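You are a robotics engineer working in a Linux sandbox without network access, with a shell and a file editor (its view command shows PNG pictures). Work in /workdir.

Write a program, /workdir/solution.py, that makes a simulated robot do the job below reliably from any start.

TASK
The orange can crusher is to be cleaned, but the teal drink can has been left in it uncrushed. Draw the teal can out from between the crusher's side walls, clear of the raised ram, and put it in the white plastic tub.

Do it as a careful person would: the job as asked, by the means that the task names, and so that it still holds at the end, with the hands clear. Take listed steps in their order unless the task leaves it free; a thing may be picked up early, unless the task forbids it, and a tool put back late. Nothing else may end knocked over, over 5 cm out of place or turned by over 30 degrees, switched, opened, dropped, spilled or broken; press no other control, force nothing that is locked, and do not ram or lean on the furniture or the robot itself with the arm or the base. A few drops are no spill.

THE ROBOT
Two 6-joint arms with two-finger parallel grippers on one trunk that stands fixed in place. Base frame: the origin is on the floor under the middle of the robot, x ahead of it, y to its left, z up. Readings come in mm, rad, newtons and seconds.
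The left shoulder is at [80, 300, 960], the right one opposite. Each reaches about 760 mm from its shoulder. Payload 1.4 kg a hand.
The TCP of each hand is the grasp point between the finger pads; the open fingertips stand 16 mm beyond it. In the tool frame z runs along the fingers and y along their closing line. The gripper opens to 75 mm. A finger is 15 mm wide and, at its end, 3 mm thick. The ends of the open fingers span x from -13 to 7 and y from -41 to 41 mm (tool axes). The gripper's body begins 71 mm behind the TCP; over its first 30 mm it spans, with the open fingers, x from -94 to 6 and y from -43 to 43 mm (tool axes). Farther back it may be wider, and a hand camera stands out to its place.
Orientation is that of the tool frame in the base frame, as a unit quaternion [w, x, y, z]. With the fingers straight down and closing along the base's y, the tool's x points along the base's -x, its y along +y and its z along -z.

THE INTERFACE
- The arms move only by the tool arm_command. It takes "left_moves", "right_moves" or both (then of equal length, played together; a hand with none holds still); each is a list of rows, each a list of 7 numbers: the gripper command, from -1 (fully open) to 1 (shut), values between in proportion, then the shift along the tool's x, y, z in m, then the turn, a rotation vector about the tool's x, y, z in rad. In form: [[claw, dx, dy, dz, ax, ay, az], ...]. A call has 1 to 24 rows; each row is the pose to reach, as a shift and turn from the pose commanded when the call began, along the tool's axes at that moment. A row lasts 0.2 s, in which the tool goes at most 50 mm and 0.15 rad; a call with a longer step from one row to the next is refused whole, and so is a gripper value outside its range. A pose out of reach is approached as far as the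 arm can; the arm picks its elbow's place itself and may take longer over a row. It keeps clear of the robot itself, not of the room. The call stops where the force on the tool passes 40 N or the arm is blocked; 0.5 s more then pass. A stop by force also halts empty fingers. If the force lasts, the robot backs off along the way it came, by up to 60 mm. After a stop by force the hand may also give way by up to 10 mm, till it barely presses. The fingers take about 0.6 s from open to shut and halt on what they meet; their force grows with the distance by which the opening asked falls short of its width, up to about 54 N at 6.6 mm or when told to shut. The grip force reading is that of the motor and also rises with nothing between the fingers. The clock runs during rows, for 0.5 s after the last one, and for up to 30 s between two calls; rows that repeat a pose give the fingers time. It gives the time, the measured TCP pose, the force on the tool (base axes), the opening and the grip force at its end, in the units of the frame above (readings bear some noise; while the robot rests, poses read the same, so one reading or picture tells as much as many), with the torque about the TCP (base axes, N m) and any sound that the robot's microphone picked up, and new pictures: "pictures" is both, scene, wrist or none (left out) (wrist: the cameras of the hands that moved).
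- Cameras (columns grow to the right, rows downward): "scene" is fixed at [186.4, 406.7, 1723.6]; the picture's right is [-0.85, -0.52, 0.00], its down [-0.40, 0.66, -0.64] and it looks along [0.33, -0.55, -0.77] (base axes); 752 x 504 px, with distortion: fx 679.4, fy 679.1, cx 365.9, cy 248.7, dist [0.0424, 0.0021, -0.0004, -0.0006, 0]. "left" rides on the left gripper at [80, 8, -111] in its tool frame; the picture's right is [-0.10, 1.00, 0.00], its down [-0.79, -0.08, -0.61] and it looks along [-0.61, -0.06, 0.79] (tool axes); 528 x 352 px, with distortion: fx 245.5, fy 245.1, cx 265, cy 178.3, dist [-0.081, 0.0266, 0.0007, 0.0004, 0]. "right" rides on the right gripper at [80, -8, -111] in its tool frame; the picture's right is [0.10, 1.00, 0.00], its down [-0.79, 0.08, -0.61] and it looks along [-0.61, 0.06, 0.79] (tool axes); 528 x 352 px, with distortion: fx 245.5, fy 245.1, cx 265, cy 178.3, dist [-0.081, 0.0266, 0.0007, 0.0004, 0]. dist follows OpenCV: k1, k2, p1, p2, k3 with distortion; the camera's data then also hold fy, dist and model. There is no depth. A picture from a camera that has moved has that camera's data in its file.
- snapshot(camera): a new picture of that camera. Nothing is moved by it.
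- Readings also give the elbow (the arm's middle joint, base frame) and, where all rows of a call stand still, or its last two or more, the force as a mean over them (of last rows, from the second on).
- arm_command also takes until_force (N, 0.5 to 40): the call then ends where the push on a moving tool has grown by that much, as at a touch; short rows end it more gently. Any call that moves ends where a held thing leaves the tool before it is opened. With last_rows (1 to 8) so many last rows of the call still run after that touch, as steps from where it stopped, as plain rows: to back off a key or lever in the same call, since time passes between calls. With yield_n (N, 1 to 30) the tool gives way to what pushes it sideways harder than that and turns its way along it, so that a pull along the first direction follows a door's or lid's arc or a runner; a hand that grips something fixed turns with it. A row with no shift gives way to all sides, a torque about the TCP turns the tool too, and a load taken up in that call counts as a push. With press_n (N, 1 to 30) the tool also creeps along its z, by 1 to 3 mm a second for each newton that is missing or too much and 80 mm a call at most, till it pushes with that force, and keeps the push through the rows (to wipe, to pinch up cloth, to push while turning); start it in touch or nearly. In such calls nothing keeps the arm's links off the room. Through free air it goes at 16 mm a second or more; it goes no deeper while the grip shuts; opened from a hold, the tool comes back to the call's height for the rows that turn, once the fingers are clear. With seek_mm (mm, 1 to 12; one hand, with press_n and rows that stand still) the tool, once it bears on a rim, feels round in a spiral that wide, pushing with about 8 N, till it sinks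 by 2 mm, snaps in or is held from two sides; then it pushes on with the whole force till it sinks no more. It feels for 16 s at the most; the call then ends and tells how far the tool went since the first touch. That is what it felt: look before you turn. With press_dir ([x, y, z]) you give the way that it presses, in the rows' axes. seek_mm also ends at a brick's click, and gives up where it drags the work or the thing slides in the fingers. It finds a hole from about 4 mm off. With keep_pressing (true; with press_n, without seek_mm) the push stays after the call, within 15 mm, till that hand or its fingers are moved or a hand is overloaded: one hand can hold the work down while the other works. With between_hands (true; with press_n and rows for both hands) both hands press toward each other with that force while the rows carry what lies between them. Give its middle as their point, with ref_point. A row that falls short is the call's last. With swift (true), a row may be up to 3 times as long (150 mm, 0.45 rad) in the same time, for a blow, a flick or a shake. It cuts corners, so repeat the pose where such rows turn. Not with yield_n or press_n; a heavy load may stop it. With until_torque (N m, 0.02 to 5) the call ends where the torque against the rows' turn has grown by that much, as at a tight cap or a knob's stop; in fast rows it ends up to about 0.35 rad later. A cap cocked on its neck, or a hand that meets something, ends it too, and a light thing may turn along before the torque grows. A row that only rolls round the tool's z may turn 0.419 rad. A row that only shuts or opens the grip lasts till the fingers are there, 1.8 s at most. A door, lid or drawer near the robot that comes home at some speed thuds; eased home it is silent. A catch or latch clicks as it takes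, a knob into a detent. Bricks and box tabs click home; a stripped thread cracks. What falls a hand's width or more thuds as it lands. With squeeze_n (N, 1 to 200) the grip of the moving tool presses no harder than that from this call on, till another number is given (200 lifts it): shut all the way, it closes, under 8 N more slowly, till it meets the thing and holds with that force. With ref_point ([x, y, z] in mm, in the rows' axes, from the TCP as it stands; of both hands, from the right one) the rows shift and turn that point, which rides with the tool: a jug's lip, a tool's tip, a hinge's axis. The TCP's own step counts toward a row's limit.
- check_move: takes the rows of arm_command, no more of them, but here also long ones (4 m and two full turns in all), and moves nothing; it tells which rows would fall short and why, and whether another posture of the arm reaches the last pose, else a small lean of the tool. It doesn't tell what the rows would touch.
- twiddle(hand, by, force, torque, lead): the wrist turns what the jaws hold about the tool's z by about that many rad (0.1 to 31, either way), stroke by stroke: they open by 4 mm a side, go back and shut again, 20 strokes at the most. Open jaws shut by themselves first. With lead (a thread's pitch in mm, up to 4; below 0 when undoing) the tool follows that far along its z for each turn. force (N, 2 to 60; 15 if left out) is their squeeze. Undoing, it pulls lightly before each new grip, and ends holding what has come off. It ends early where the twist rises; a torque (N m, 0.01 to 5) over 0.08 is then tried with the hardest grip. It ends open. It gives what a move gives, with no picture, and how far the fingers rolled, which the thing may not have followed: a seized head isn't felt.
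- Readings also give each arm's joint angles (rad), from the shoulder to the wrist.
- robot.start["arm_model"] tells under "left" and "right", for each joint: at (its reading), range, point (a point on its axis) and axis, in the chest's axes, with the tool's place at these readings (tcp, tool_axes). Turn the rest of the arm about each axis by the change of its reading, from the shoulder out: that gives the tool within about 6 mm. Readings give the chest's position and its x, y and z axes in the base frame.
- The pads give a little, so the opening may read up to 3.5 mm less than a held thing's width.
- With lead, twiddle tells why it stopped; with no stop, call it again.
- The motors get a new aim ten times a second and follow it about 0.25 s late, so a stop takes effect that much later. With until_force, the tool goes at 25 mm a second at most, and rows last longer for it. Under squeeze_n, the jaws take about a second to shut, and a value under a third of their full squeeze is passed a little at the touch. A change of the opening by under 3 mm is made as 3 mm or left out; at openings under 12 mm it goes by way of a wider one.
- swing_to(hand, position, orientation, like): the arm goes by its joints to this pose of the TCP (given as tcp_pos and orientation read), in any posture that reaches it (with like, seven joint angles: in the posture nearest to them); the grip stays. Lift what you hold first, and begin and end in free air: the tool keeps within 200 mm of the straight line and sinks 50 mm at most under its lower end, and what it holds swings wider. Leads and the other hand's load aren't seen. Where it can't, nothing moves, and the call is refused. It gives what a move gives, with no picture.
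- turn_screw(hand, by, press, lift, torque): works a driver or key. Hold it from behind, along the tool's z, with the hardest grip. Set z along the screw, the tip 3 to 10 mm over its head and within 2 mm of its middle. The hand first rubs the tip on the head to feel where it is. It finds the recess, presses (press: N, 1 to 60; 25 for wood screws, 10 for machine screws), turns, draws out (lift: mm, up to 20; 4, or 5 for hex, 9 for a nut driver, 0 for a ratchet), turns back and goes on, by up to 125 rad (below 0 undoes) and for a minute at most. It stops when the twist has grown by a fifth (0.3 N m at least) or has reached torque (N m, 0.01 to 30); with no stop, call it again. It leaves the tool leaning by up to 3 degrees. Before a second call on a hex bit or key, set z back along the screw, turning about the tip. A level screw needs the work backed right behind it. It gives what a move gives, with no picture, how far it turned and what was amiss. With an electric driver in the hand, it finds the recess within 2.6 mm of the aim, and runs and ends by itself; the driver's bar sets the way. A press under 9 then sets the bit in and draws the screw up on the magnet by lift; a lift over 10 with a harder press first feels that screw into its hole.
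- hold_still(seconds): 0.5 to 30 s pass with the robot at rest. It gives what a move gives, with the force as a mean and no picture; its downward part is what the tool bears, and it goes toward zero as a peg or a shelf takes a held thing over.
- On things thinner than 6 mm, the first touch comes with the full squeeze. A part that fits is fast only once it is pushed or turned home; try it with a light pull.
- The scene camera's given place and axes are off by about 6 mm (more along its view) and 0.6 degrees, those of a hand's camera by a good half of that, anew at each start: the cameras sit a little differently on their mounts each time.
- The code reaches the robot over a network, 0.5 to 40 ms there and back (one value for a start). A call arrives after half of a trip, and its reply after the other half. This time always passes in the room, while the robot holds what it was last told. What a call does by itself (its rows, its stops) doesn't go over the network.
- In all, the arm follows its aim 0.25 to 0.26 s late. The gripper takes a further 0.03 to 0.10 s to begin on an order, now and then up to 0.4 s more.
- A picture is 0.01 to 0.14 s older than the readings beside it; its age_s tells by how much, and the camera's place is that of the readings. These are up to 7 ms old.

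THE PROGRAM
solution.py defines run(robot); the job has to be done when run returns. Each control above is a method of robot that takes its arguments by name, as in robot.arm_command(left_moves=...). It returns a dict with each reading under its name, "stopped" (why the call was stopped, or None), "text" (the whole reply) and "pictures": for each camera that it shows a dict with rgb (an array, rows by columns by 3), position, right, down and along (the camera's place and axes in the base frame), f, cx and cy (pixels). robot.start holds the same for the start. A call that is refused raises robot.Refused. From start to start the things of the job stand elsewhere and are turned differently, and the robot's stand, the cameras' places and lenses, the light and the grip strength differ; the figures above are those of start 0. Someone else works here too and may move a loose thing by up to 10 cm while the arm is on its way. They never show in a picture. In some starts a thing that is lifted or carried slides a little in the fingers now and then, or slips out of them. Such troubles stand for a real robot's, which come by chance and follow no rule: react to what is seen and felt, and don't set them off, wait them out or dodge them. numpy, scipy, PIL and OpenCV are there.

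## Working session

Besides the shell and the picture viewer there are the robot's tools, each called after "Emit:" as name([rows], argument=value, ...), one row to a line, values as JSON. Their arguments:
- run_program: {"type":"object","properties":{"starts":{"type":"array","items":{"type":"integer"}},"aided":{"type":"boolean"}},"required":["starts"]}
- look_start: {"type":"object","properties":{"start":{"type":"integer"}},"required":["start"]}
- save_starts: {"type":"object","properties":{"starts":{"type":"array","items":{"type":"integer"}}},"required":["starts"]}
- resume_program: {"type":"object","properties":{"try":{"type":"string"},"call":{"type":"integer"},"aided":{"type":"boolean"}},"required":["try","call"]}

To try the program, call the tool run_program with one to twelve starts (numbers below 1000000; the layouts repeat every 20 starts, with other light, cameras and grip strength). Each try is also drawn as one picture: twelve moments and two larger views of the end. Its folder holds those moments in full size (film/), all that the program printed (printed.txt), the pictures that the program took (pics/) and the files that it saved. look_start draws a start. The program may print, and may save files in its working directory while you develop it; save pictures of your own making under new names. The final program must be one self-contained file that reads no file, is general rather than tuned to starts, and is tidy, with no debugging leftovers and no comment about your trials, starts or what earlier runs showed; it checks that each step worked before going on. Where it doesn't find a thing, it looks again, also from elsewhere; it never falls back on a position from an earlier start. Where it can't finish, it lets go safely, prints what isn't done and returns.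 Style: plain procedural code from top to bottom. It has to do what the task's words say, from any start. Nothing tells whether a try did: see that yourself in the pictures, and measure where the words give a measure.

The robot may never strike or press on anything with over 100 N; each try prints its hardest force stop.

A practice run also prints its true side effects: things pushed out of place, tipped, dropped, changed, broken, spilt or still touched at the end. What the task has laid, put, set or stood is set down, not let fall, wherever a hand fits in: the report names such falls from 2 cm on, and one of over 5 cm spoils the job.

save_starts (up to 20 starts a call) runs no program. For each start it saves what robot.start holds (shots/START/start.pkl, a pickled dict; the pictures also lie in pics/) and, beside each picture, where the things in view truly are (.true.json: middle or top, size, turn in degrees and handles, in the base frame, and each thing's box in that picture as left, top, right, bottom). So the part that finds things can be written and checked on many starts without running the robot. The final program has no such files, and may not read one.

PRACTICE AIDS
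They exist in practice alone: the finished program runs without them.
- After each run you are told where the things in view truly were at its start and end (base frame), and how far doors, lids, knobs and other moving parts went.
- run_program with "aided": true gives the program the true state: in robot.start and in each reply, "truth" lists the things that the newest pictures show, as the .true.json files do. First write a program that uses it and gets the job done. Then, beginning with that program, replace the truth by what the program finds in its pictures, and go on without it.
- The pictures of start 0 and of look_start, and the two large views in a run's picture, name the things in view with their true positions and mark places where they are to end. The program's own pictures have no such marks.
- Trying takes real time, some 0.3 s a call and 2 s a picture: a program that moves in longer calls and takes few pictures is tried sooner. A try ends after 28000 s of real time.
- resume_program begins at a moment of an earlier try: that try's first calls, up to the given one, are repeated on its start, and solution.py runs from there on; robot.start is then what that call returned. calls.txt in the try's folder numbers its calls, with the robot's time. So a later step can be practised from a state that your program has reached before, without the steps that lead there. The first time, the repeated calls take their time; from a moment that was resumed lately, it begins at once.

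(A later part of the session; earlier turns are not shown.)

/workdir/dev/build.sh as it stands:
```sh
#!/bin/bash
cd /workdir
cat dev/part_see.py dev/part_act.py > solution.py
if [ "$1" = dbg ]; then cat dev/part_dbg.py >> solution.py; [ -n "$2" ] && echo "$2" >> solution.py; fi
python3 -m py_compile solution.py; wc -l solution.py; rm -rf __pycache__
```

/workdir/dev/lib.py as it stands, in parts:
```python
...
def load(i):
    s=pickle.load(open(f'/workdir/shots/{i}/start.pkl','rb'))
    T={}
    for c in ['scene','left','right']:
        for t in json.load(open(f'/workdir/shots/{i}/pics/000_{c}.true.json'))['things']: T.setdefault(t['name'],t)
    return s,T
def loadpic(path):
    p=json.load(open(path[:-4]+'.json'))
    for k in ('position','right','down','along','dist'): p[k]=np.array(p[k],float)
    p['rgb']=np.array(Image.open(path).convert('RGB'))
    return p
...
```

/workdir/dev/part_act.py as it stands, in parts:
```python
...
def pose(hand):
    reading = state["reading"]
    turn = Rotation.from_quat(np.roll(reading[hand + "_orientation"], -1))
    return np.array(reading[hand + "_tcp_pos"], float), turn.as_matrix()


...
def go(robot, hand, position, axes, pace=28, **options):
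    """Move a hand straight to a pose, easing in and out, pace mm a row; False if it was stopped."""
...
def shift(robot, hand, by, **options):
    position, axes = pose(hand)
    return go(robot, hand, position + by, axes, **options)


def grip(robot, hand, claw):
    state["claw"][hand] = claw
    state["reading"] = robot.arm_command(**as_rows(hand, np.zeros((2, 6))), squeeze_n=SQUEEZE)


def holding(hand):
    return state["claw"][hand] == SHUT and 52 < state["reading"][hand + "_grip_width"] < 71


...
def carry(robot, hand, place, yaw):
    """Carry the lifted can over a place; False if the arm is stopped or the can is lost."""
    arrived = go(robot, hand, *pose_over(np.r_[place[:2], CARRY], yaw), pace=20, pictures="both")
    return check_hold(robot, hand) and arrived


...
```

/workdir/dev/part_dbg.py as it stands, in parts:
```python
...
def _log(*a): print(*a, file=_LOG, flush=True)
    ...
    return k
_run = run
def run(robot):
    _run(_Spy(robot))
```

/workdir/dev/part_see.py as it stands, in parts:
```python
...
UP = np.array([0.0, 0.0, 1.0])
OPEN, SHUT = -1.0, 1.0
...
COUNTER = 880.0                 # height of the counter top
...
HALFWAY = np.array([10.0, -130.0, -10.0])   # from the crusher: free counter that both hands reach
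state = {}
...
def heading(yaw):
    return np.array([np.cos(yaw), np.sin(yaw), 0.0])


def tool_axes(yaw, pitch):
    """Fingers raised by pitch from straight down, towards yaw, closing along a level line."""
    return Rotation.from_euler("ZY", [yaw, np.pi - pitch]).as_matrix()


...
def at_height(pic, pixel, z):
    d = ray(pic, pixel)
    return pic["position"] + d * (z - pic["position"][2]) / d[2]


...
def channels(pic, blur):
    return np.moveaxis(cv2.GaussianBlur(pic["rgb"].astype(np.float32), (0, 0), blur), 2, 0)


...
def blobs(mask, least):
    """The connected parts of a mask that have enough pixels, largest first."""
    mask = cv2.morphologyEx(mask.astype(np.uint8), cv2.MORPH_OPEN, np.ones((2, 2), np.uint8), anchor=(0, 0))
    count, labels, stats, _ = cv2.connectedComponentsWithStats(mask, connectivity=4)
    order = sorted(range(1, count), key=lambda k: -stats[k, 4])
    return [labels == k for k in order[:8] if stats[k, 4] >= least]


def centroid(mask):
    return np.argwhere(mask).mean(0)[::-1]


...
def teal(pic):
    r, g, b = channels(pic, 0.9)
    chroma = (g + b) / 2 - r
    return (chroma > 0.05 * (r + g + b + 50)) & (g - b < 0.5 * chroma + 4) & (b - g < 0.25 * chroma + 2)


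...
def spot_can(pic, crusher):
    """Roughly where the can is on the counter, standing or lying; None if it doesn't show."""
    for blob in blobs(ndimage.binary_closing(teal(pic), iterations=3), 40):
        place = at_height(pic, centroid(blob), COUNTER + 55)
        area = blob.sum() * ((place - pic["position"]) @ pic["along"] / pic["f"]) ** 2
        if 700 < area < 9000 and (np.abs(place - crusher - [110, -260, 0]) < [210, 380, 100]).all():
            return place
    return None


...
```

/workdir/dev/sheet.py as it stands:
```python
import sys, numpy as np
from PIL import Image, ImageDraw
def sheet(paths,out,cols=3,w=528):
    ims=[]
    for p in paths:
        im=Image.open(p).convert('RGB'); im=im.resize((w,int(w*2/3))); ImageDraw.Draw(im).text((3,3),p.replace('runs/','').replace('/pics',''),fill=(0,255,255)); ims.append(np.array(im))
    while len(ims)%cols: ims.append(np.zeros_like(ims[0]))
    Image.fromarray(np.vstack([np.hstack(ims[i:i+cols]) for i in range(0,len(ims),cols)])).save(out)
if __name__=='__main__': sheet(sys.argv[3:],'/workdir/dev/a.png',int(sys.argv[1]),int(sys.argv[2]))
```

View /workdir/runs/009_start6/film.png

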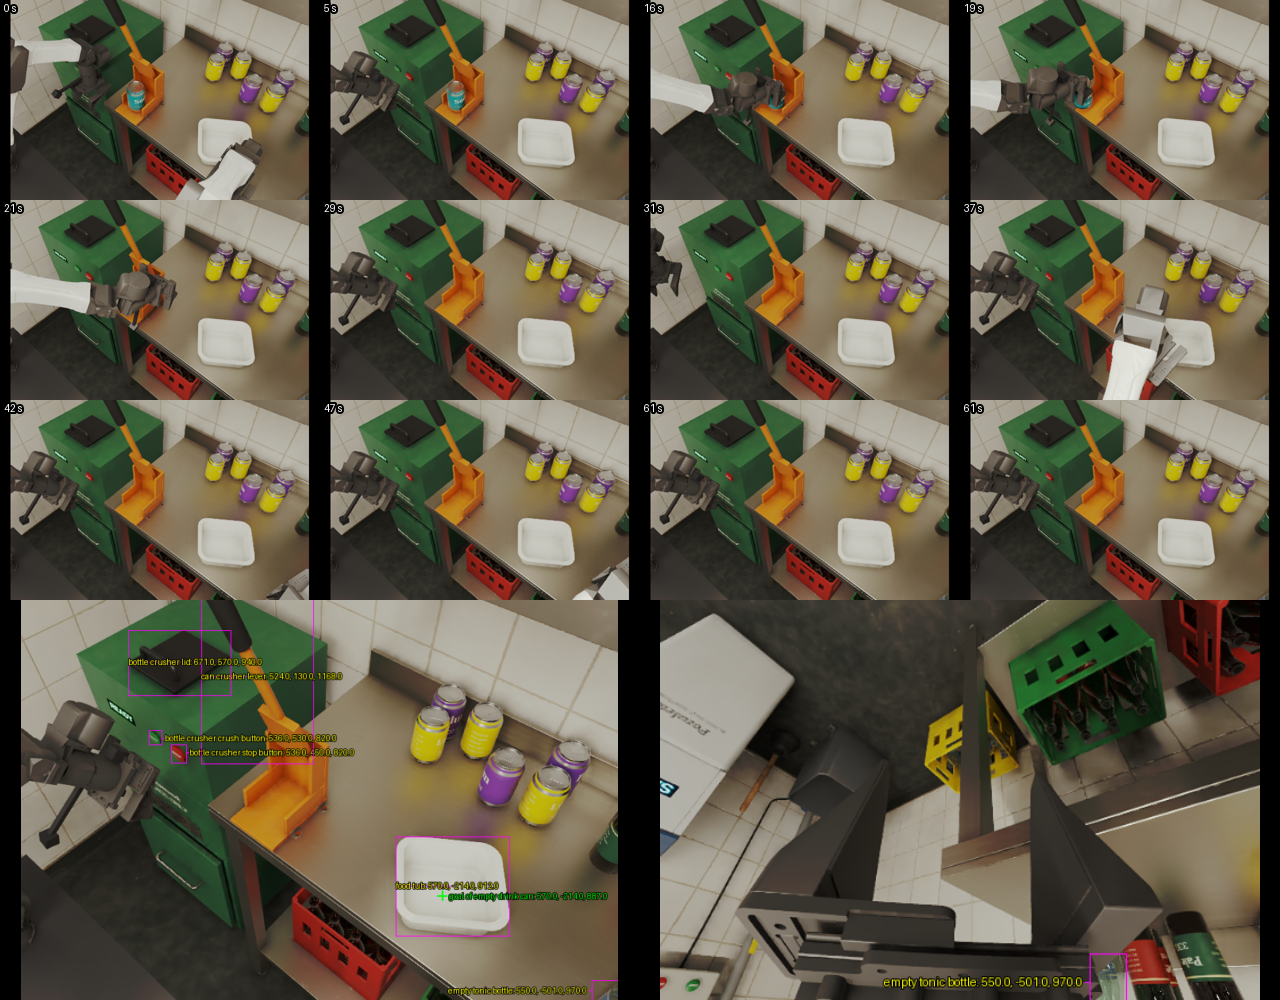

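```bash
cd /workdir; cat dev/lib.py | head -40; cat dev/t_spot.py; ls runs/009_start6/pics runs/009_start3/pics runs/009_start16/pics | grep right.png | tr '\n' ' '; ls shots | tr '\n' ' '
```

```text
import pickle, json, numpy as np, cv2
from PIL import Image
def load(i):
    s=pickle.load(open(f'/workdir/shots/{i}/start.pkl','rb'))
    T={}
    for c in ['scene','left','right']:
        for t in json.load(open(f'/workdir/shots/{i}/pics/000_{c}.true.json'))['things']: T.setdefault(t['name'],t)
    return s,T
def loadpic(path):
    p=json.load(open(path[:-4]+'.json'))
    for k in ('position','right','down','along','dist'): p[k]=np.array(p[k],float)
    p['rgb']=np.array(Image.open(path).convert('RGB'))
    return p
def project(p,P):
    P=np.asarray(P,float)
    d=P-p['position']; z=d@p['along']; x=d@p['right']/z; y=d@p['down']/z
    k1,k2,p1,p2,k3=p['dist']; r=x*x+y*y; g=1+k1*r+k2*r*r+k3*r**3
    return np.stack([p['f']*(x*g+2*p1*x*y+p2*(r+2*x*x))+p['cx'],p['fy']*(y*g+p1*(r+2*y*y)+2*p2*x*y)+p['cy']],-1)
def ray(p,uv):
    K=np.array([[p['f'],0,p['cx']],[0,p['fy'],p['cy']],[0,0,1]])
    n=cv2.undistortPoints(np.asarray(uv,float).reshape(-1,1,2),K,np.asarray(p['dist'],float)).reshape(-1,2)
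    return n[:,:1]*p['right']+n[:,1:]*p['down']+p['along']
def onplane(p,uv,axis,val):
    r=ray(p,uv); t=(val-p['position'][axis])/r[:,axis]
    return p['position']+r*t[:,None]
def crop(rgb,box,k,grid=20):
    l,t,r,b=box
    im=cv2.resize(np.ascontiguousarray(rgb[t:b,l:r]),None,fx=k,fy=k,interpolation=cv2.INTER_CUBIC)
    if grid:
        for u in range((l//grid+1)*grid,r,grid):
            cv2.line(im,(int((u-l+.5)*k),0),(int((u-l+.5)*k),8),(0,255,255),1); cv2.putText(im,str(u),(int((u-l)*k)-10,20),0,0.35,(0,255,255),1)
        for v in range((t//grid+1)*grid,b,grid):
            cv2.line(im,(0,int((v-t+.5)*k)),(8,int((v-t+.5)*k)),(0,255,255),1); cv2.putText(im,str(v),(10,int((v-t)*k)+5),0,0.35,(0,255,255),1)
    return im
import sys,glob,time,re; sys.path.insert(0,'/workdir/dev')
from lib import load,loadpic
import part_see
from part_see import *
from PIL import Image
np.set_printoptions(precision=1,suppress=True,linewidth=220)
_max=max
def spy(*a,**k):
    r=_max(*a,**k)
    if 'default' in k and len(r)==3:
        global last; last=(r[2],_max([f[2] for f in a[0] if f[1][2]!=r[1][2]],default=0) if r[1] is not None else 0)
    return r
part_see.max=spy
ims=[]
for d in sorted(glob.glob('runs/004_start*'))+['runs/005_start27','runs/005_start21']:
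    i=int(d.split('start')[1]); s,T=load(i%20); c0=np.array(T['empty drink can']['centre']); tub=np.array(T['food tub']['centre'])
    fs=sorted(glob.glob(d+'/pics/*scene.png')); o='%2d'%i
    for f in (fs[0],fs[-1]):
        pic=loadpic(f); pic['hidden']=np.zeros(pic['rgb'].shape[:2],bool); t0=time.time()
        r=spot_can(pic,c0-57*UP); ref=c0 if f==fs[0] else tub
        o+=' | %s %.2f %.2f %.1fs'%(None if r is None else ((r[0]-ref)[:2].round(),'up' if r[1][2] else 'lying'),*last,time.time()-t0)
        u,v=project(pic,ref+[0,0,30]).astype(int); im=pic['rgb'].copy(); m=teal(pic); im[m]=(im[m]*0.5+[127,0,127])
        im=np.pad(im,((60,60),(60,60),(0,0)))[v:v+120,u:u+120]; ims.append(cv2.resize(im,(228,228)))
    print(o)
Image.fromarray(np.vstack([np.hstack(ims[i:i+7]) for i in range(0,28,7)])).save('dev/a.png')
000_right.png 027_right.png 036_right.png 041_right.png 000_right.png 027_right.png 033_right.png 000_right.png 027_right.png 033_right.png 0 1 10 11 12 13 14 15 16 17 18 19 2 3 4 5 6 7 8 9 
```

```bash
cd /workdir; cat > dev/t_hue.py <<'E'
import sys,glob,re; sys.path.insert(0,'/workdir/dev')
from lib import load,loadpic
from part_see import *
np.set_printoptions(precision=2,suppress=True,linewidth=220)
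def stats(pic,blob):
    r,g,b=[c[blob].mean() for c in channels(pic,0.9)]
    ch=(g+b)/2-r
    place=at_height(pic,centroid(blob),COUNTER+55); area=blob.sum()*((place-pic['position'])@pic['along']/pic['f'])**2
    return place,area,(b-g)/ch,ch/(r+g+b)
can=[];other=[]
for d in sorted(glob.glob('runs/00[6-9]_start*')):
    i=int(d.split('start')[1]); s,T=load(i%20); c0=np.array(T['empty drink can']['centre']); tub=np.array(T['food tub']['centre'])
    fs=sorted(glob.glob(d+'/pics/*scene.png')); fs=[fs[0],fs[-1]]+(sorted(glob.glob(d+'/pics/0[2-9]*right.png')) if '009' in d and i in(3,6,16) else [])
    for f in fs:
        pic=loadpic(f)
        for blob in blobs(ndimage.binary_closing(teal(pic),iterations=3),40):
            p,a,h,sat=stats(pic,blob)
            if not (700<a<9000 and (np.abs(p-c0-[110,-260,0])<[210,380,100]).all()): continue
            isc=min(np.linalg.norm((p-c0)[:2]),np.linalg.norm((p-tub)[:2]))<80
            (can if isc else other).append((a,h,sat))
            if not isc: print(f,(p-c0).round(),round(a),round(h,2),round(sat,2))
print(len(can),np.percentile(can,[0,5,50,95,100],axis=0))
E
python3 dev/t_hue.py
```

```text
runs/006_start22/pics/000_scene.png [  55. -631.  -12.] 852 -0.06 0.08
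runs/006_start22/pics/035_scene.png [  55. -631.  -12.] 789 -0.12 0.07
runs/008_start39/pics/000_scene.png [ 319. -541.  -12.] 2142 -0.63 0.14
runs/008_start39/pics/065_scene.png [ 320. -541.  -12.] 2055 -0.62 0.13
runs/008_start41/pics/000_scene.png [  53. -629.  -12.] 912 -0.06 0.08
runs/008_start41/pics/039_scene.png [  53. -630.  -12.] 798 -0.11 0.07
runs/009_start16/pics/036_right.png [  34. -635.  -12.] 950 0.13 0.09
runs/009_start3/pics/027_right.png [  36. -627.  -12.] 1832 0.17 0.1
runs/009_start6/pics/027_right.png [  43. -637.  -12.] 846 0.2 0.07
52 [[ 942.19   -0.53    0.11]
 [1024.35   -0.33    0.12]
 [3061.71   -0.15    0.16]
 [4254.36   -0.02    0.19]
 [4722.43    0.03    0.23]]
```

```bash
cd /workdir; sed -i 's/\[110, -260, 0\]) < \[210, 380, 100\]/[85, -210, 0]) < [185, 320, 100]/' dev/part_see.py; grep -n "185, 320" dev/part_see.py
python3 - <<'E'
p='dev/part_dbg.py'; s=open(p).read()
s=s.replace("_run = run\n",'''_TOPPLE = False
_set_aside = set_aside
def set_aside(robot, hand):
    """Development only: lay the can down instead of standing it."""
    global _TOPPLE
    if not _TOPPLE or not holding(hand): return _set_aside(robot, hand)
    _TOPPLE = False
    rng = np.random.default_rng(int(abs(robot.start["pictures"]["scene"]["position"]).sum() * 10))
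    foot = state["crusher"] + HALFWAY + [rng.uniform(20, 70), rng.uniform(-10, 5), 0]
    yaw = rng.uniform(-0.7, 0.0)
    carry(robot, hand, foot, yaw)
    p, a = pose(hand)
    go(robot, hand, np.r_[p[:2], COUNTER + 85 + state["error"][2]], tool_axes(yaw, np.radians(15)), pace=10)
    go(robot, hand, np.r_[p[:2], COUNTER + 66 + state["error"][2]], tool_axes(yaw, np.radians(15)), pace=10)
    _log("!! laid down", yaw)
    grip(robot, hand, OPEN)
    shift(robot, hand, 80 * UP, pictures="scene")
    return None
_run = run
''')
open(p,'w').write(s)
E
dev/build.sh dbg '_TOPPLE = True'
```

```text
355:        if 700 < area < 9000 and (np.abs(place - crusher - [85, -210, 0]) < [185, 320, 100]).all():
907 solution.py
```

Emit:
run_program(starts=[3,7,16,11], aided=true)

```text
start 3: the program ran to its end; ended at 60 s after 35 calls; force stops 0; side effects: spent can on the floor; picture: runs/010_start3/film.png
truly, at the start (base frame, mm): empty drink can middle [565.0, 180.0, 947.0], turned 0.0 degrees; food tub middle [607.0, -167.0, 912.0], turned 50.0 degrees; empty tonic bottle middle [600.0, -451.0, 970.0], turned 118.0 degrees; bottle crusher stop button middle [586.0, 500.0, 820.0], slid to -0.0 (shut 0.0, open 4.0); bottle crusher crush button middle [586.0, 580.0, 820.0], slid to -0.0 (shut 0.0, open 4.0); can crusher lever middle [574.0, 180.0, 1168.0], turned to -0.0 degrees (shut 0.0, open 95.0)
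truly, at the end (base frame, mm): food tub middle [607.0, -167.0, 912.0], turned 50.0 degrees; empty tonic bottle middle [600.0, -451.0, 970.0], turned 118.0 degrees; can crusher lever middle [574.0, 180.0, 1168.0], turned to -0.0 degrees (shut 0.0, open 95.0); bottle crusher stop button middle [586.0, 500.0, 820.0], slid to -0.0 (shut 0.0, open 4.0)
truly, parts that move: bottle crusher stop button slides from 0 (shut) to 4 (open) mm: -0 at the start, -0 to -0 on the way, -0 at the end; bottle crusher crush button slides from 0 (shut) to 4 (open) mm: -0 at the start, -0 to -0 on the way, -0 at the end; can crusher lever turns from 0 (shut) to 95 (open) degrees: -0 at the start, -0 to -0 on the way, -0 at the end
Not done: the teal can is not in the tub, as no camera shows the can.

start 7: the program ran to its end; ended at 178 s after 119 calls; force stops 3, the hardest at 61 N; side effects: spent can was dropped, not set down; empty drink can was let fall 12 cm into its place; picture: runs/010_start7/film.png
truly, at the start (base frame, mm): empty drink can middle [515.0, 180.0, 947.0], turned 0.0 degrees; food tub middle [638.0, -165.0, 912.0], turned 66.0 degrees; empty tonic bottle middle [550.0, -451.0, 970.0], turned 118.0 degrees; bottle crusher stop button middle [536.0, 500.0, 820.0], slid to -0.0 (shut 0.0, open 4.0); bottle crusher crush button middle [536.0, 580.0, 820.0], slid to -0.0 (shut 0.0, open 4.0); can crusher lever middle [524.0, 180.0, 1168.0], turned to -0.0 degrees (shut 0.0, open 95.0); empty ale bottle middle [828.0, -346.0, 992.0], turned -28.0 degrees
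truly, at the end (base frame, mm): empty drink can middle [476.0, -39.0, 913.0], turned 42.0 degrees; food tub middle [638.0, -165.0, 912.0], turned 66.0 degrees; empty tonic bottle middle [550.0, -451.0, 970.0], turned 118.0 degrees; can crusher lever middle [524.0, 180.0, 1168.0], turned to -0.0 degrees (shut 0.0, open 95.0)
truly, parts that move: bottle crusher stop button slides from 0 (shut) to 4 (open) mm: -0 at the start, -0 to -0 on the way, -0 at the end; bottle crusher crush button slides from 0 (shut) to 4 (open) mm: -0 at the start, -0 to -0 on the way, -0 at the end; can crusher lever turns from 0 (shut) to 95 (open) degrees: -0 at the start, -0 to -0 on the way, -0 at the end
Not done: the teal can is not in the tub, as the can did not get there in six tries.

start 16: the program ran to its end; ended at 90 s after 60 calls; force stops 0; side effects: none; picture: runs/010_start16/film.png
truly, at the start (base frame, mm): empty drink can middle [515.0, 130.0, 947.0], turned 0.0 degrees; food tub middle [604.0, -211.0, 912.0], turned 20.0 degrees; bottle crusher stop button middle [536.0, 450.0, 820.0], slid to -0.0 (shut 0.0, open 4.0); empty tonic bottle middle [550.0, -501.0, 970.0], turned 118.0 degrees; bottle crusher crush button middle [536.0, 530.0, 820.0], slid to -0.0 (shut 0.0, open 4.0); can crusher lever middle [524.0, 130.0, 1168.0], turned to -0.0 degrees (shut 0.0, open 95.0); bottle crusher lid middle [671.0, 570.0, 940.0], turned to -0.0 degrees (shut 0.0, open 95.0); empty drink can middle [839.0, -252.0, 937.0], turned 8.0 degrees
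truly, at the end (base frame, mm): empty drink can middle [599.0, -211.0, 941.0], turned -32.0 degrees; food tub middle [604.0, -211.0, 912.0], turned 20.0 degrees; empty tonic bottle middle [550.0, -501.0, 970.0], turned 118.0 degrees; bottle crusher stop button middle [536.0, 450.0, 820.0], slid to -0.0 (shut 0.0, open 4.0); can crusher lever middle [524.0, 130.0, 1168.0], turned to -0.0 degrees (shut 0.0, open 95.0); bottle crusher crush button middle [536.0, 530.0, 820.0], slid to -0.0 (shut 0.0, open 4.0); bottle crusher lid middle [671.0, 570.0, 940.0], turned to -0.0 degrees (shut 0.0, open 95.0)
truly, parts that move: bottle crusher stop button slides from 0 (shut) to 4 (open) mm: -0 at the start, -0 to -0 on the way, -0 at the end; bottle crusher crush button slides from 0 (shut) to 4 (open) mm: -0 at the start, -0 to -0 on the way, -0 at the end; can crusher lever turns from 0 (shut) to 95 (open) degrees: -0 at the start, -0 to -0 on the way, -0 at the end; bottle crusher lid turns from 0 (shut) to 95 (open) degrees: -0 at the start, -0 to -0 on the way, -0 at the end
The teal can is in the tub.

start 11: the program ran to its end; ended at 46 s after 32 calls; force stops 0; side effects: empty drink can was let fall 5 cm into its place; picture: runs/010_start11/film.png
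truly, at the start (base frame, mm): empty drink can middle [565.0, 180.0, 947.0], turned 0.0 degrees; food tub middle [675.0, -133.0, 912.0], turned -129.0 degrees; empty tonic bottle middle [600.0, -451.0, 970.0], turned 118.0 degrees; bottle crusher stop button middle [586.0, 500.0, 820.0], slid to -0.0 (shut 0.0, open 4.0); bottle crusher crush button middle [586.0, 580.0, 820.0], slid to -0.0 (shut 0.0, open 4.0); can crusher lever middle [574.0, 180.0, 1168.0], turned to -0.0 degrees (shut 0.0, open 95.0)
truly, at the end (base frame, mm): empty drink can middle [614.0, 43.0, 913.0], turned 35.0 degrees; food tub middle [675.0, -133.0, 912.0], turned -129.0 degrees; empty tonic bottle middle [600.0, -451.0, 970.0], turned 118.0 degrees; can crusher lever middle [574.0, 180.0, 1168.0], turned to -0.0 degrees (shut 0.0, open 95.0)
truly, parts that move: bottle crusher stop button slides from 0 (shut) to 4 (open) mm: -0 at the start, -0 to -0 on the way, -0 at the end; bottle crusher crush button slides from 0 (shut) to 4 (open) mm: -0 at the start, -0 to -0 on the way, -0 at the end; can crusher lever turns from 0 (shut) to 95 (open) degrees: -0 at the start, -0 to -0 on the way, -0 at the end
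Not done: the teal can is not in the tub, as the can lies where no hand can take it.
```

```bash
cd /workdir; for s in 7; do echo "=== $s"; sed -n '/laid down/,$p' runs/010_start$s/log.txt | grep -v "rim \|find_tub\|withdraw\|mount_e" | sed 's/T:tub.*//; s/\.[0-9]\b//g' | cut -c1-190 | head -100; done; sed -n '/laid down/,$p' runs/010_start11/log.txt | grep "  >" | grep -v "rim \|find_tub\|withdraw" | cut -c1-150
```

```text
=== 7
!! laid down -0.6716532830852776
17  l t27 by [0. 0. 0.] at [ 490   94 1070. ] miss [-9 -1  6] F [ 5. -5.  4.] w 74/0
18  l t28 by [ 0. -0. 80.] at [ 493   96 1083] miss [  3   2 -66] F [-5.  2. -1.] w 74/0 T:can [475, -40, 913] 90 
19  l t29 by [0. 0. 0.] at [ 493   96 1083] miss [0. 0. 0.] F [-4.  0. -2.] w 74/0
20  l t30 by [-26  14  76] at [ 499   94 1088] miss [ 32 -16 -71] F [-1.  0. -1.] w 74/0
21  l t31 by [0. 0. 0.] at [ 499   94 1088] miss [0 0 0. ] F [-1.  0. -1.] w 74/0
22  l t32 by [-77  35   0. ] at [ 410  139 1083] miss [-11   8  -5. ] F [ 7. -4.  6.] w 74/0
23  l t34 by [ -80  160 -123] at [332 299 962] miss [ 2 -0  2] F [5. 1. 3.] w 74/0
24 snapshot T:can [476, -39, 913] 90 
   > spot_can [474 -18 935. ] 
25 check_move every row is in reach
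   > can_go True 
26  r t39 by [105 392 142] at [ 373  -88 1068] miss [-1 -2 -1] F [-2. -2. -2.] w 74/0 T:can [476, -39, 913] 90 
   > find_can ([482 -38.  900] [ 0.64 -0.76  0.05] 0.95) 
27  r t40 by [0. 0. 0.] at [ 373  -88 1068] miss [0.  0 0. ] F [-2. -2. -3.] w 74/0
28  r t42 by [-31 -21  71] at [ 345 -106 1136] miss [ 3  3.  -3] F [-0. -1. -4.] w 74/0
29  r t46 by [ -75 -373 -206] at [ 270.  -477  932] miss [-0.   2  2] F [-0.  2. -0.] w 74/0
   > examine ([482 -38.  913. ] [ 0.64 -0.76  0.  ]) 
   > place_in_tub None 
   > place_in_tub ([ 644. -160.  884.] 0.23) 
30 check_move every row is in reach
   > can_go True 
   > choose_grasp (left -0.87) 
## take left [482 -38.  913. ] [ 0.64 -0.76  0.  ] -0.87 False
31  l t49 by [  69.  -240   51] at [ 400   64 1013] miss [-0  5.  -0. ] F [-2.  2. -1.] w 74/0 T:can [476, -39, 913] 90 
   > find_can None 
   > take False {middle:[24  0.   8. ] axis:[-0.95 -0.   -0.32]} err[-5 -7 11]
32  l t50 by [0. 0. 0.] at [ 400   64 1013] miss [0. 0. 0.] F [-3.  1. -2.] w 74/0
33  l t52 by [-30  34  63] at [ 370   94 1072] miss [ 0 -4 -3] F [-1. -0. -5.] w 74/0
34  l t55 by [ -40  205 -112] at [332 299 963] miss [ 2 -0  3] F [ 2. -1.  2.] w 74/0
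35 snapshot T:can [476, -39, 913] 90 
   > spot_can [474 -18 935. ] 
36 check_move every row is in reach
   > can_go True 
37  r t59 by [104 391 137] at [ 376  -90 1065] miss [ 1 -4 -4] F [-3. -1. -3.] w 74/0 T:can [476, -39, 913] 90 
   > find_can ([482.  -38 901. ] [-0.64  0.76 -0.04] 0.97) 
38  r t60 by [0. 0. 0.] at [ 376  -90 1065] miss [0.  0 0] F [-2. -2. -3.] w 74/0
39  r t62 by [-31 -21  71] at [ 348 -108 1133] miss [ 3  2 -3] F [2. 0. 0.] w 74/0
40  r t66 by [ -78 -371 -203] at [ 269 -476  932] miss [-0  3  2] F [-5.  4. -3.] w 74/0
   > examine ([482.  -38 913. ] [-0.65  0.76 -0.  ]) 
   > place_in_tub None 
   > place_in_tub ([ 644. -160.  884.] 0.23) 
41 check_move every row is in reach
   > can_go True 
   > choose_grasp (left -0.87) 
## take left [482.  -38 913. ] [-0.65  0.76 -0.  ] -0.87 False
42  l t69 by [  68.  -241   50] at [ 400   63 1012] miss [ 0  4 -0] F [-3.  2. -3.] w 74/0 T:can [476, -39, 913] 90 
   > find_can ([ 542 -121  913] [-0.57  0   0.18] 0.96) 
43  l t70 by [0. 0. 0.] at [ 400   63 1013. ] miss [0 0.  0] F [-3.  2. -2.] w 74/0
44  l t71 by [ 80 -98.   22] at [ 482  -38 1040] miss [ 1 -3  5] F [-11.   8.  -7.] w 74/0 T:can [476, -39, 913] 90 
   > find_can ([526 -98.  902] [-0.44  0.72  0.53] 0.92) 
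   > take False {middle:[24  0.   8. ] axis:[-0.95 -0.   -0.32]} err[-5 -7 11]
45  l t72 by [0. 0. 0.] at [ 482  -38 1041. ] miss [ 0.  -0  0] F [-6.  5. -4.] w 74/0
46  l t74 by [-22.   32  70] at [ 457   -9.  1110] miss [-3 -2 -1] F [-2.  1. -1.] w 74/0
47  l t75 by [0. 0. 0.] at [ 457   -9.  1110] miss [0.  0.  0] F [-2.  1. -1.] w 74/0
48  l t77 by [-81  63  -0] at [ 378   54 1104] miss [ 2 -0 -5] F [ 8. -4.  6.] w 74/0
49  l t80 by [ -48  245 -144] at [331 298 961] miss [ 1 -1  1] F [ 2. -1.  2.] w 74/0
50 snapshot T:can [476, -39, 913] 90 
   > spot_can [474 -18 935. ] 
51 check_move every row is in reach
   > can_go True 
52  r t84 by [105 391 137] at [ 375  -91 1066] miss [ 0 -5 -3] F [ 0. -2. -1.] w 74/0 T:can [476, -39, 913] 90 
   > find_can ([482 -38 901] [-0.64  0.77 -0.04] 0.97) 
53  r t85 by [0. 0. 0.] at [ 375  -91 1066] miss [-0  0  0] F [-1. -2. -2.] w 74/0
54  r t87 by [-32.  -21.   71] at [ 347 -110 1134] miss [ 4  2 -2] F [ 0. -1. -2.] w 74/0
55  r t91 by [ -77 -369 -204] at [ 267 -475  932] miss [-2  4  2] F [-2.  3. -2.] w 74/0
   > examine ([482 -38 913. ] [-0.64  0.77 -0.  ]) 
   > place_in_tub None 
   > place_in_tub ([ 644. -160.  884.] 0.23) 
56 check_move every row is in reach
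   > can_go True 
   > choose_grasp (left -0.87) 
## take left [482 -38 913. ] [-0.64  0.77 -0.  ] -0.87 False
57  l t94 by [  69 -240   52. ] at [ 402   63 1015] miss [1 4 1] F [-3.  2. -3.] w 74/0 T:can [476, -39, 913] 90 
   > find_can None 
   > take False {middle:[24  0.   8. ] axis:[-0.95 -0.   -0.32]} err[-5 -7 11]
58  l t95 by [0. 0. 0.] at [ 402   63 1015] miss [0.  0.  0] F [-2.  3. -2.] w 74/0
59  l t97 by [-30  35.   63] at [ 373   94 1071] miss [ 1 -4 -6] F [-0. -1. -3.] w 74/0
60  l t100 by [ -43  205 -111] at [329 299 965] miss [-0 -0  5] F [ 0. -2.  1.] w 74/0
61 snapshot T:can [476, -39, 913] 90 
   > spot_can [474.  -18 935. ] 
62 check_move every row is in reach
   > can_go True 
63  r t104 by [107 389 137] at [ 378  -93 1064] miss [ 3 -7 -5] F [-1. -1. -2.] w 74/0 T:can [476, -39, 913] 90 
   > find_can ([481 -38 902. ] [-0.65  0.76 -0.04] 0.93) 
64  r t105 by [0. 0. 0.] at [ 378  -93 1064] miss [0. 0. 0.] F [-1. -1. -2.] w 74/0
65  r t107 by [-31 -20  71] at [ 349.  -110.  1132] miss [ 2  4 -3] F [-2. -2. -4.] w 74/0
66  r t111 by [ -79.  -370.  -202] at [ 268.  -477  933] miss [-2.   2  3] F [-1.  1. -0.] w 74/0
   > examine ([481 -38 913. ] [-0.65  0.76 -0.  ]) 
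   > place_in_tub None 
   > place_in_tub ([ 644. -160.  884.] 0.23) 
67 check_move every row is in reach
   > can_go True 
   > choose_grasp (left -0.86) 
## take left [481 -38 913. ] [-0.65  0.76 -0.  ] -0.86 False
68  l t114 by [  68 -241   48] at [ 401   62 1013] miss [3.  4 0] F [-5.  3. -4.] w 74/0 T:can [476, -39, 913] 90 
   > find_can ([520 -92 920] [-0.59  0.79  0.19] 0.93) 
69  l t115 by [0. 0. 0.] at [ 401   62 1013] miss [-0  0.   0] F [-3.  2. -1.] w 74/0
70  l t117 by [ 56 -68  28] at [ 457.    -8 1046. ] miss [-0 -1  3] F [-8.  5. -6.] w 74/0 T:can [476, -39, 913] 90 
   > find_can ([516 -85.  915] [-0.49  0.73  0.48] 1.00) 
   > spot_can [605.7  35.9 935. ] 
   > can_go True 
   > find_can ([631.8  16.2 910.8] [-0.58  0.8  -0.13] 0.78) 
   > examine ([631.8  16.2 913. ] [-0.59  0.81 -0.  ]) 
   > place_in_tub None 
   > place_in_tub ([ 659.5 -140.3  884. ] 0.26) 
   > can_go False 
   > can_go False 
```

View /workdir/runs/010_start7/film.png

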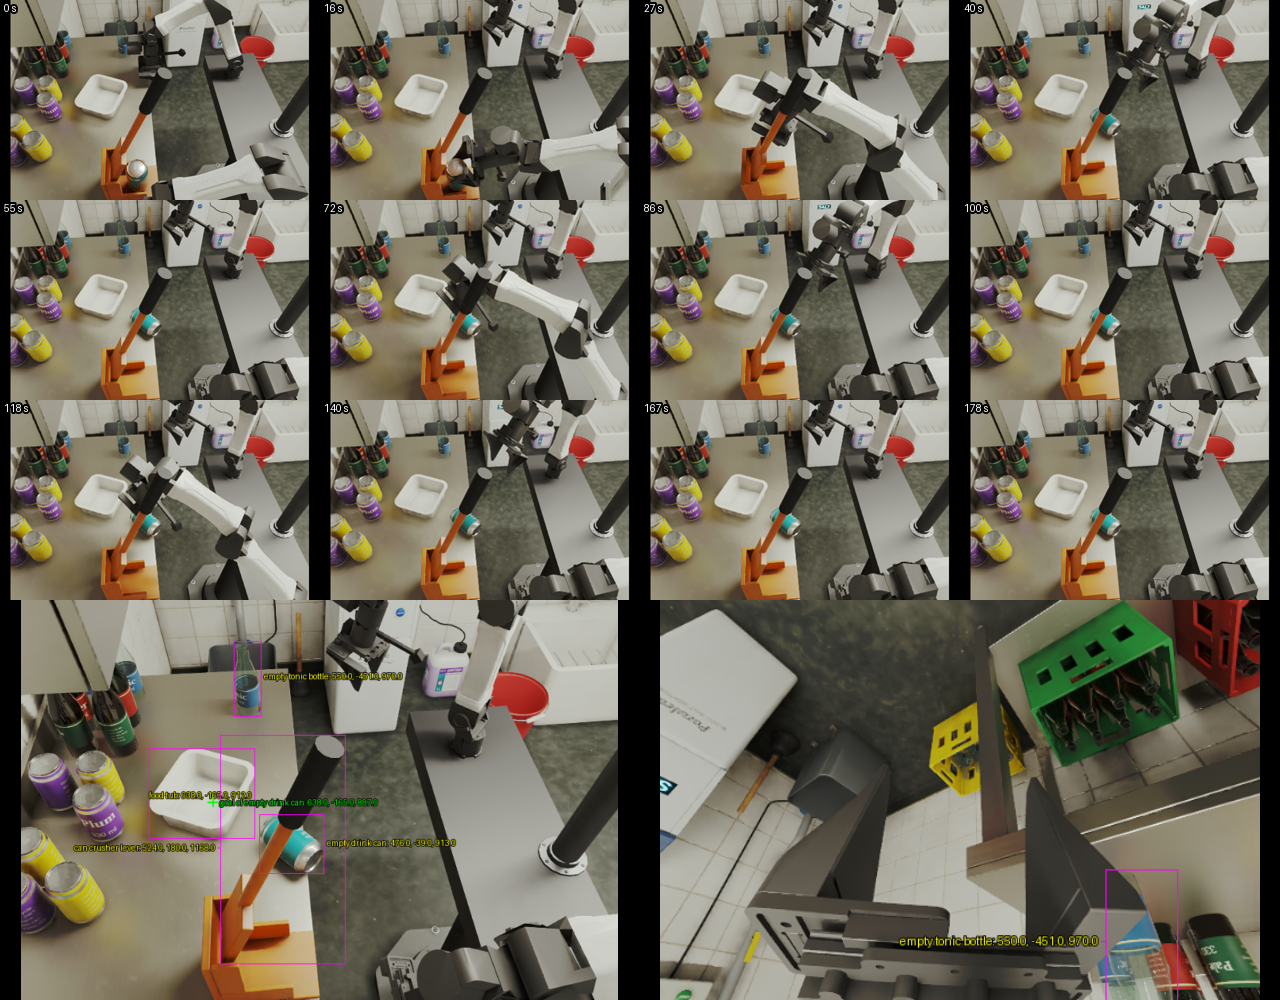

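```bash
cd /workdir; grep -B2 STOP runs/010_start7/log.txt | sed 's/T:tub.*//' | cut -c1-230; grep -B3 "laid down" runs/010_start11/log.txt | cut -c1-200;  ls runs/010_start7/pics/*.png | xargs -n1 basename | tr '\n' ' '; cd runs/010_start7/pics; python3 /workdir/dev/sheet.py 3 1300 $(ls *_right.png | sed -n 2p) $(ls *_left.png | sed -n '10p;12p') >/dev/null 2>&1 || (cd /workdir; python3 dev/sheet.py 3 1300 $(ls runs/010_start7/pics/*_right.png | sed -n 2p) $(ls runs/010_start7/pics/*_left.png | sed -n '10p;12p'))
```

```text
   > place_in_tub None 
   > put_in_tub False 
14  l t21.8 by [ 130.1 -134.2    7.7] at [ 522.1   95.9 1067.4] miss [-60.2  51.2  -1.4] F [-3.  1.  1.] w 64.0/13 STOP stopped in row 9 (left hand): the force on the tool passed its limit at 48 N (the readings are from after the 
   > find_can ([ 523.    97.6 1041.9] [-0.04 -0.06  1.  ] 0.73) 
   > check_hold True {middle:[24.3  0.   8. ] axis:[-0.95 -0.   -0.32]} err[-5.9 -7.1 11.2]
15  l t24.7 by [  0.   -0.  -91.2] at [ 486.9  108.4 1073.1] miss [-35.2  12.5  96.9] F [-5.  1. -0.] w 64.0/13 STOP stopped in row 12 (left hand): the force on the tool passed its limit at 61 N (the readings are from after the st
16  l t26.6 by [  35.2  -12.5 -115.9] at [ 500.2   96.1 1063.2] miss [-21.9   0.2 106. ] F [10. -4.  2.] w 64.0/12 STOP stopped in row 7 (left hand): the force on the tool passed its limit at 49 N (the readings are from after the 
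   > check_hold True {middle:[24.5  0.   6.4] axis:[-0.95  0.02 -0.31]} err[3.7 3.8 8.8]
15  l t24.1 by [  -0.     0.  -107.2] at [ 611.    48.7 1034.7] miss [ 3.1  0.9 60.9] F [-6.  4. -1.] w 64.0/14
16  l t25.0 by [ -3.1  -0.9 -79.9] at [ 606.    50.6 1019.8] miss [-1.9  2.8 65. ] F [-6.  3. -4.] w 64.0/14
!! laid down -0.5810041166062365
000_left.png 000_right.png 000_scene.png 003_scene.png 004_left.png 005_left.png 006_left.png 007_left.png 009_left.png 010_left.png 015_left.png 015_scene.png 016_left.png 016_scene.png 021_scene.png 028_scene.png 030_right.png 037_left.png 042_scene.png 044_right.png 051_left.png 053_left.png 061_scene.png 063_right.png 070_left.png 075_scene.png 077_right.png 084_left.png 086_left.png 087_left.png 090_left.png 091_left.png 092_left.png 094_left.png 096_left.png 098_left.png 105_scene.png 107_right.png 113_left.png 114_left.png 117_left.png 119_left.png 120_left.png 122_left.png 123_left.png 124_left.png 127_left.png 129_left.png 136_scene.png 138_right.png 
```

View /workdir/dev/a.png

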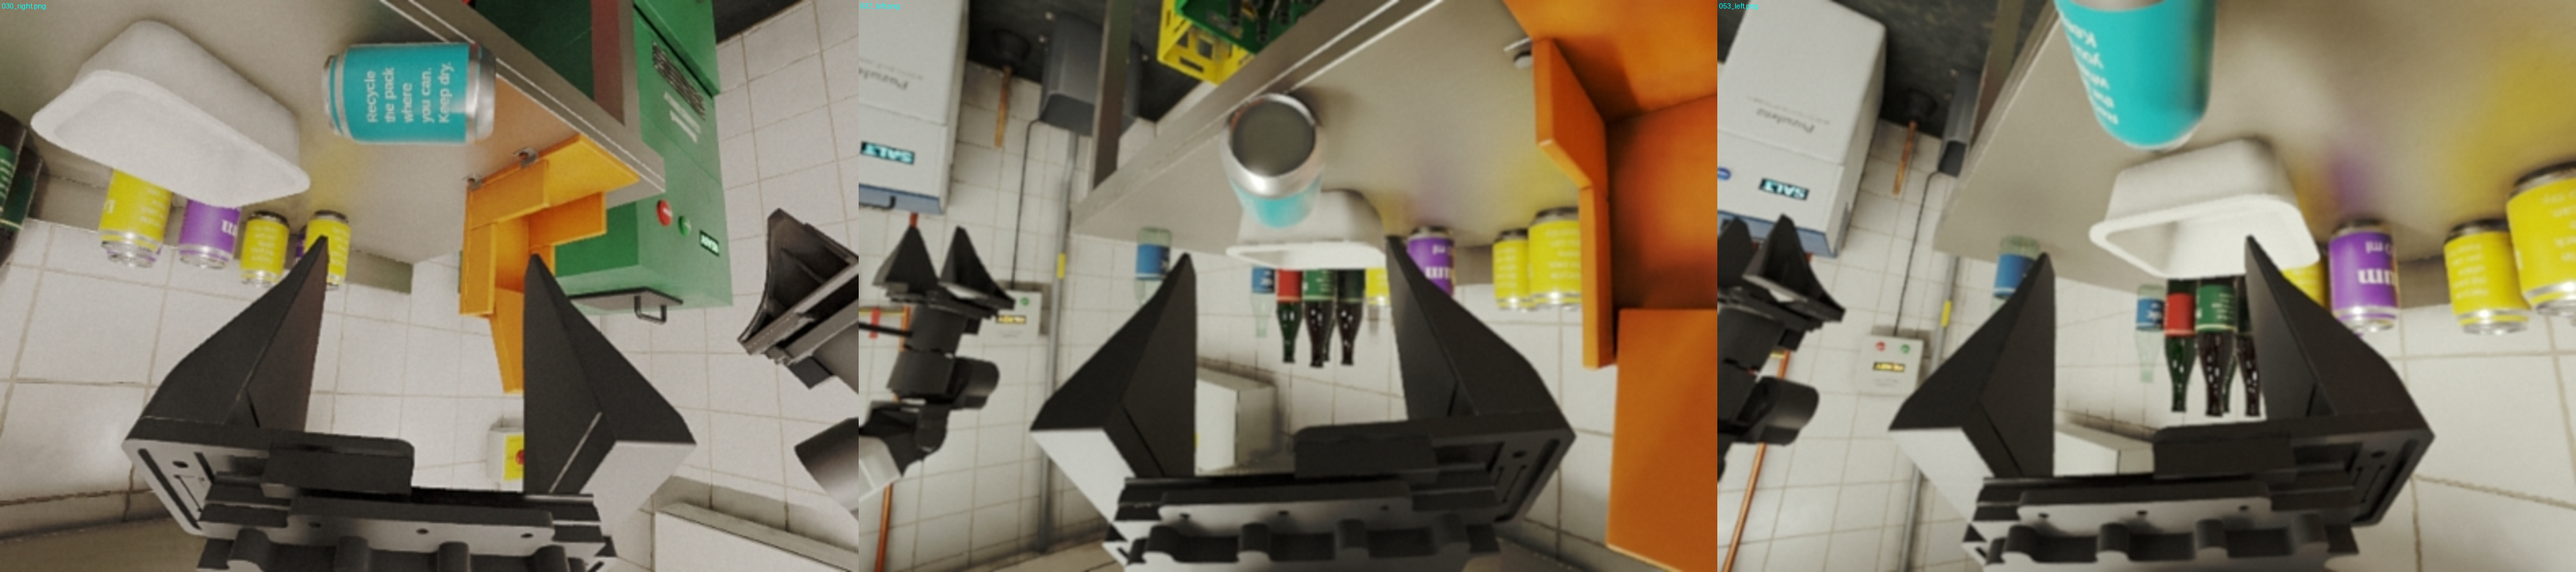

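```bash
cd /workdir; cat > dev/t_clear.py <<'E'
import sys; sys.path.insert(0,'/workdir/dev')
from lib import load
from part_see import *
np.set_printoptions(precision=0,suppress=True,linewidth=220)
lean = Rotation.from_euler("y", -20, degrees=True).as_matrix()
LEV=np.array([[0,0,h] for h in np.linspace(0,290,30)])@lean.T+[65,0,127]
def dist(c,p,yaw,pitch=75):
    A=tool_axes(yaw,np.radians(pitch)); pts=p+np.array([[-44,0,-z] for z in np.linspace(70,300,24)])@A.T
    d=np.linalg.norm(pts[:,None]-(LEV+c)[None],axis=-1); return d.min(), 70+10*np.unravel_index(d.argmin(),d.shape)[0]
def path(c,end,yaw):
    a=c+[-62,0,0]; a[2]=1060; b=np.r_[end[:2],1060]
    r=[dist(c,a+t*(b-a),t*yaw)+(t,) for t in np.linspace(0,1,21)]; return min(r)
c=np.array([515,180,890.]); print('test',path(c,np.array([582,46]),-0.67),[round(dist(c,np.array([452+130*t,180-134*t,1060]),-0.67*t)[0]) for t in np.linspace(0,1,11)])
print('grasp',dist(c,c+[0,0,83],0),'halfway',path(c,c+HALFWAY,0))
for i in range(20):
    s,T=load(i); c=np.array(T['empty drink can']['centre'])-[0,0,57]; tub=np.array(T['food tub']['centre'])
    def f(t): return round(path(c,t,np.arctan2(t[1]-300,t[0]-60))[0])
    print(i,(tub-c)[:2],f(tub),min(f(tub+100*heading(a)) for a in np.arange(16)*np.pi/8),end=' | ')
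E
python3 dev/t_clear.py; cd runs/010_start7/pics; ls ../film
```

```text
test (np.float64(74.31776173949608), np.int64(150), np.float64(1.0)) [138, 126, 114, 104, 95, 88, 84, 83, 83, 80, 74]
grasp (np.float64(108.27162612908334), np.int64(70)) halfway (np.float64(121.33091201829244), np.int64(70), np.float64(0.45))
0 [  30. -315.] 130 110 | 1 [  91. -343.] 123 103 | 2 [  49. -325.] 128 109 | 3 [  42. -347.] 130 113 | 4 [  85. -347.] 125 105 | 5 [ 116. -318.] 117 93 | 6 [  55. -344.] 128 109 | 7 [ 123. -345.] 119 97 | 8 [  68. -344.] 127 108 | 9 [  44. -322.] 129 108 | 10 [  58. -331.] 127 107 | 11 [ 110. -313.] 118 94 | 12 [  31. -310.] 130 109 | 13 [ 108. -314.] 119 95 | 14 [  52. -350.] 129 112 | 15 [ 113. -322.] 118 94 | 16 [  89. -341.] 123 102 | 17 [  37. -340.] 130 113 | 18 [  88. -344.] 124 104 | 19 [  55. -340.] 128 108 | 00_0s.png
01_16s.png
02_27s.png
03_40s.png
04_55s.png
05_72s.png
06_86s.png
07_100s.png
08_118s.png
09_140s.png
10_167s.png
11_178s.png
```

View /workdir/runs/010_start7/pics/016_scene.png

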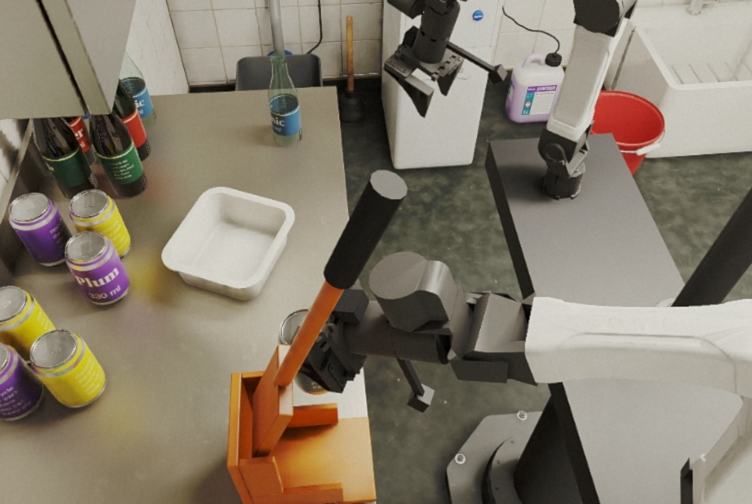

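```bash
cd /workdir; cat >> dev/t_clear.py <<'E'
print()
def path2(c,end,yaw,corner):
    a=c+[-62,0,0]; a[2]=1060; b=np.r_[end[:2],1060]; m=c+corner; m[2]=1060
    r=[dist(c,a+t*(m-a),0)[0] for t in np.linspace(0,1,8)]+[dist(c,m+t*(b-m),t*yaw)[0] for t in np.linspace(0,1,15)]; return min(r)
for i in (5,7,11,13,15,0):
    s,T=load(i); c=np.array(T['empty drink can']['centre'])-[0,0,57]; tub=np.array(T['food tub']['centre'])
    ts=[tub+100*heading(a) for a in np.arange(16)*np.pi/8]; y=lambda t:np.arctan2(t[1]-300,t[0]-60)
    ts=[t for t in ts if np.hypot(t[0]-60,t[1]-300)<725]
    print(i,'direct',np.round(min(path(c,t,y(t)) for t in ts),1),'end',round(min(dist(c,np.r_[t[:2],1060],y(t))[0] for t in ts)),'corner',round(min(path2(c,t,y(t),[-25,-120,0]) for t in ts)))
E
python3 dev/t_clear.py | tail -6
```

```text
5 direct [95. 70.  0.] end 122 corner 122
7 direct [99. 70.  0.] end 133 corner 131
11 direct [102.  70.   0.] end 139 corner 131
13 direct [95. 70.  0.] end 138 corner 131
15 direct [96. 70.  0.] end 126 corner 126
0 direct [110.  70.   0.] end 152 corner 131
```

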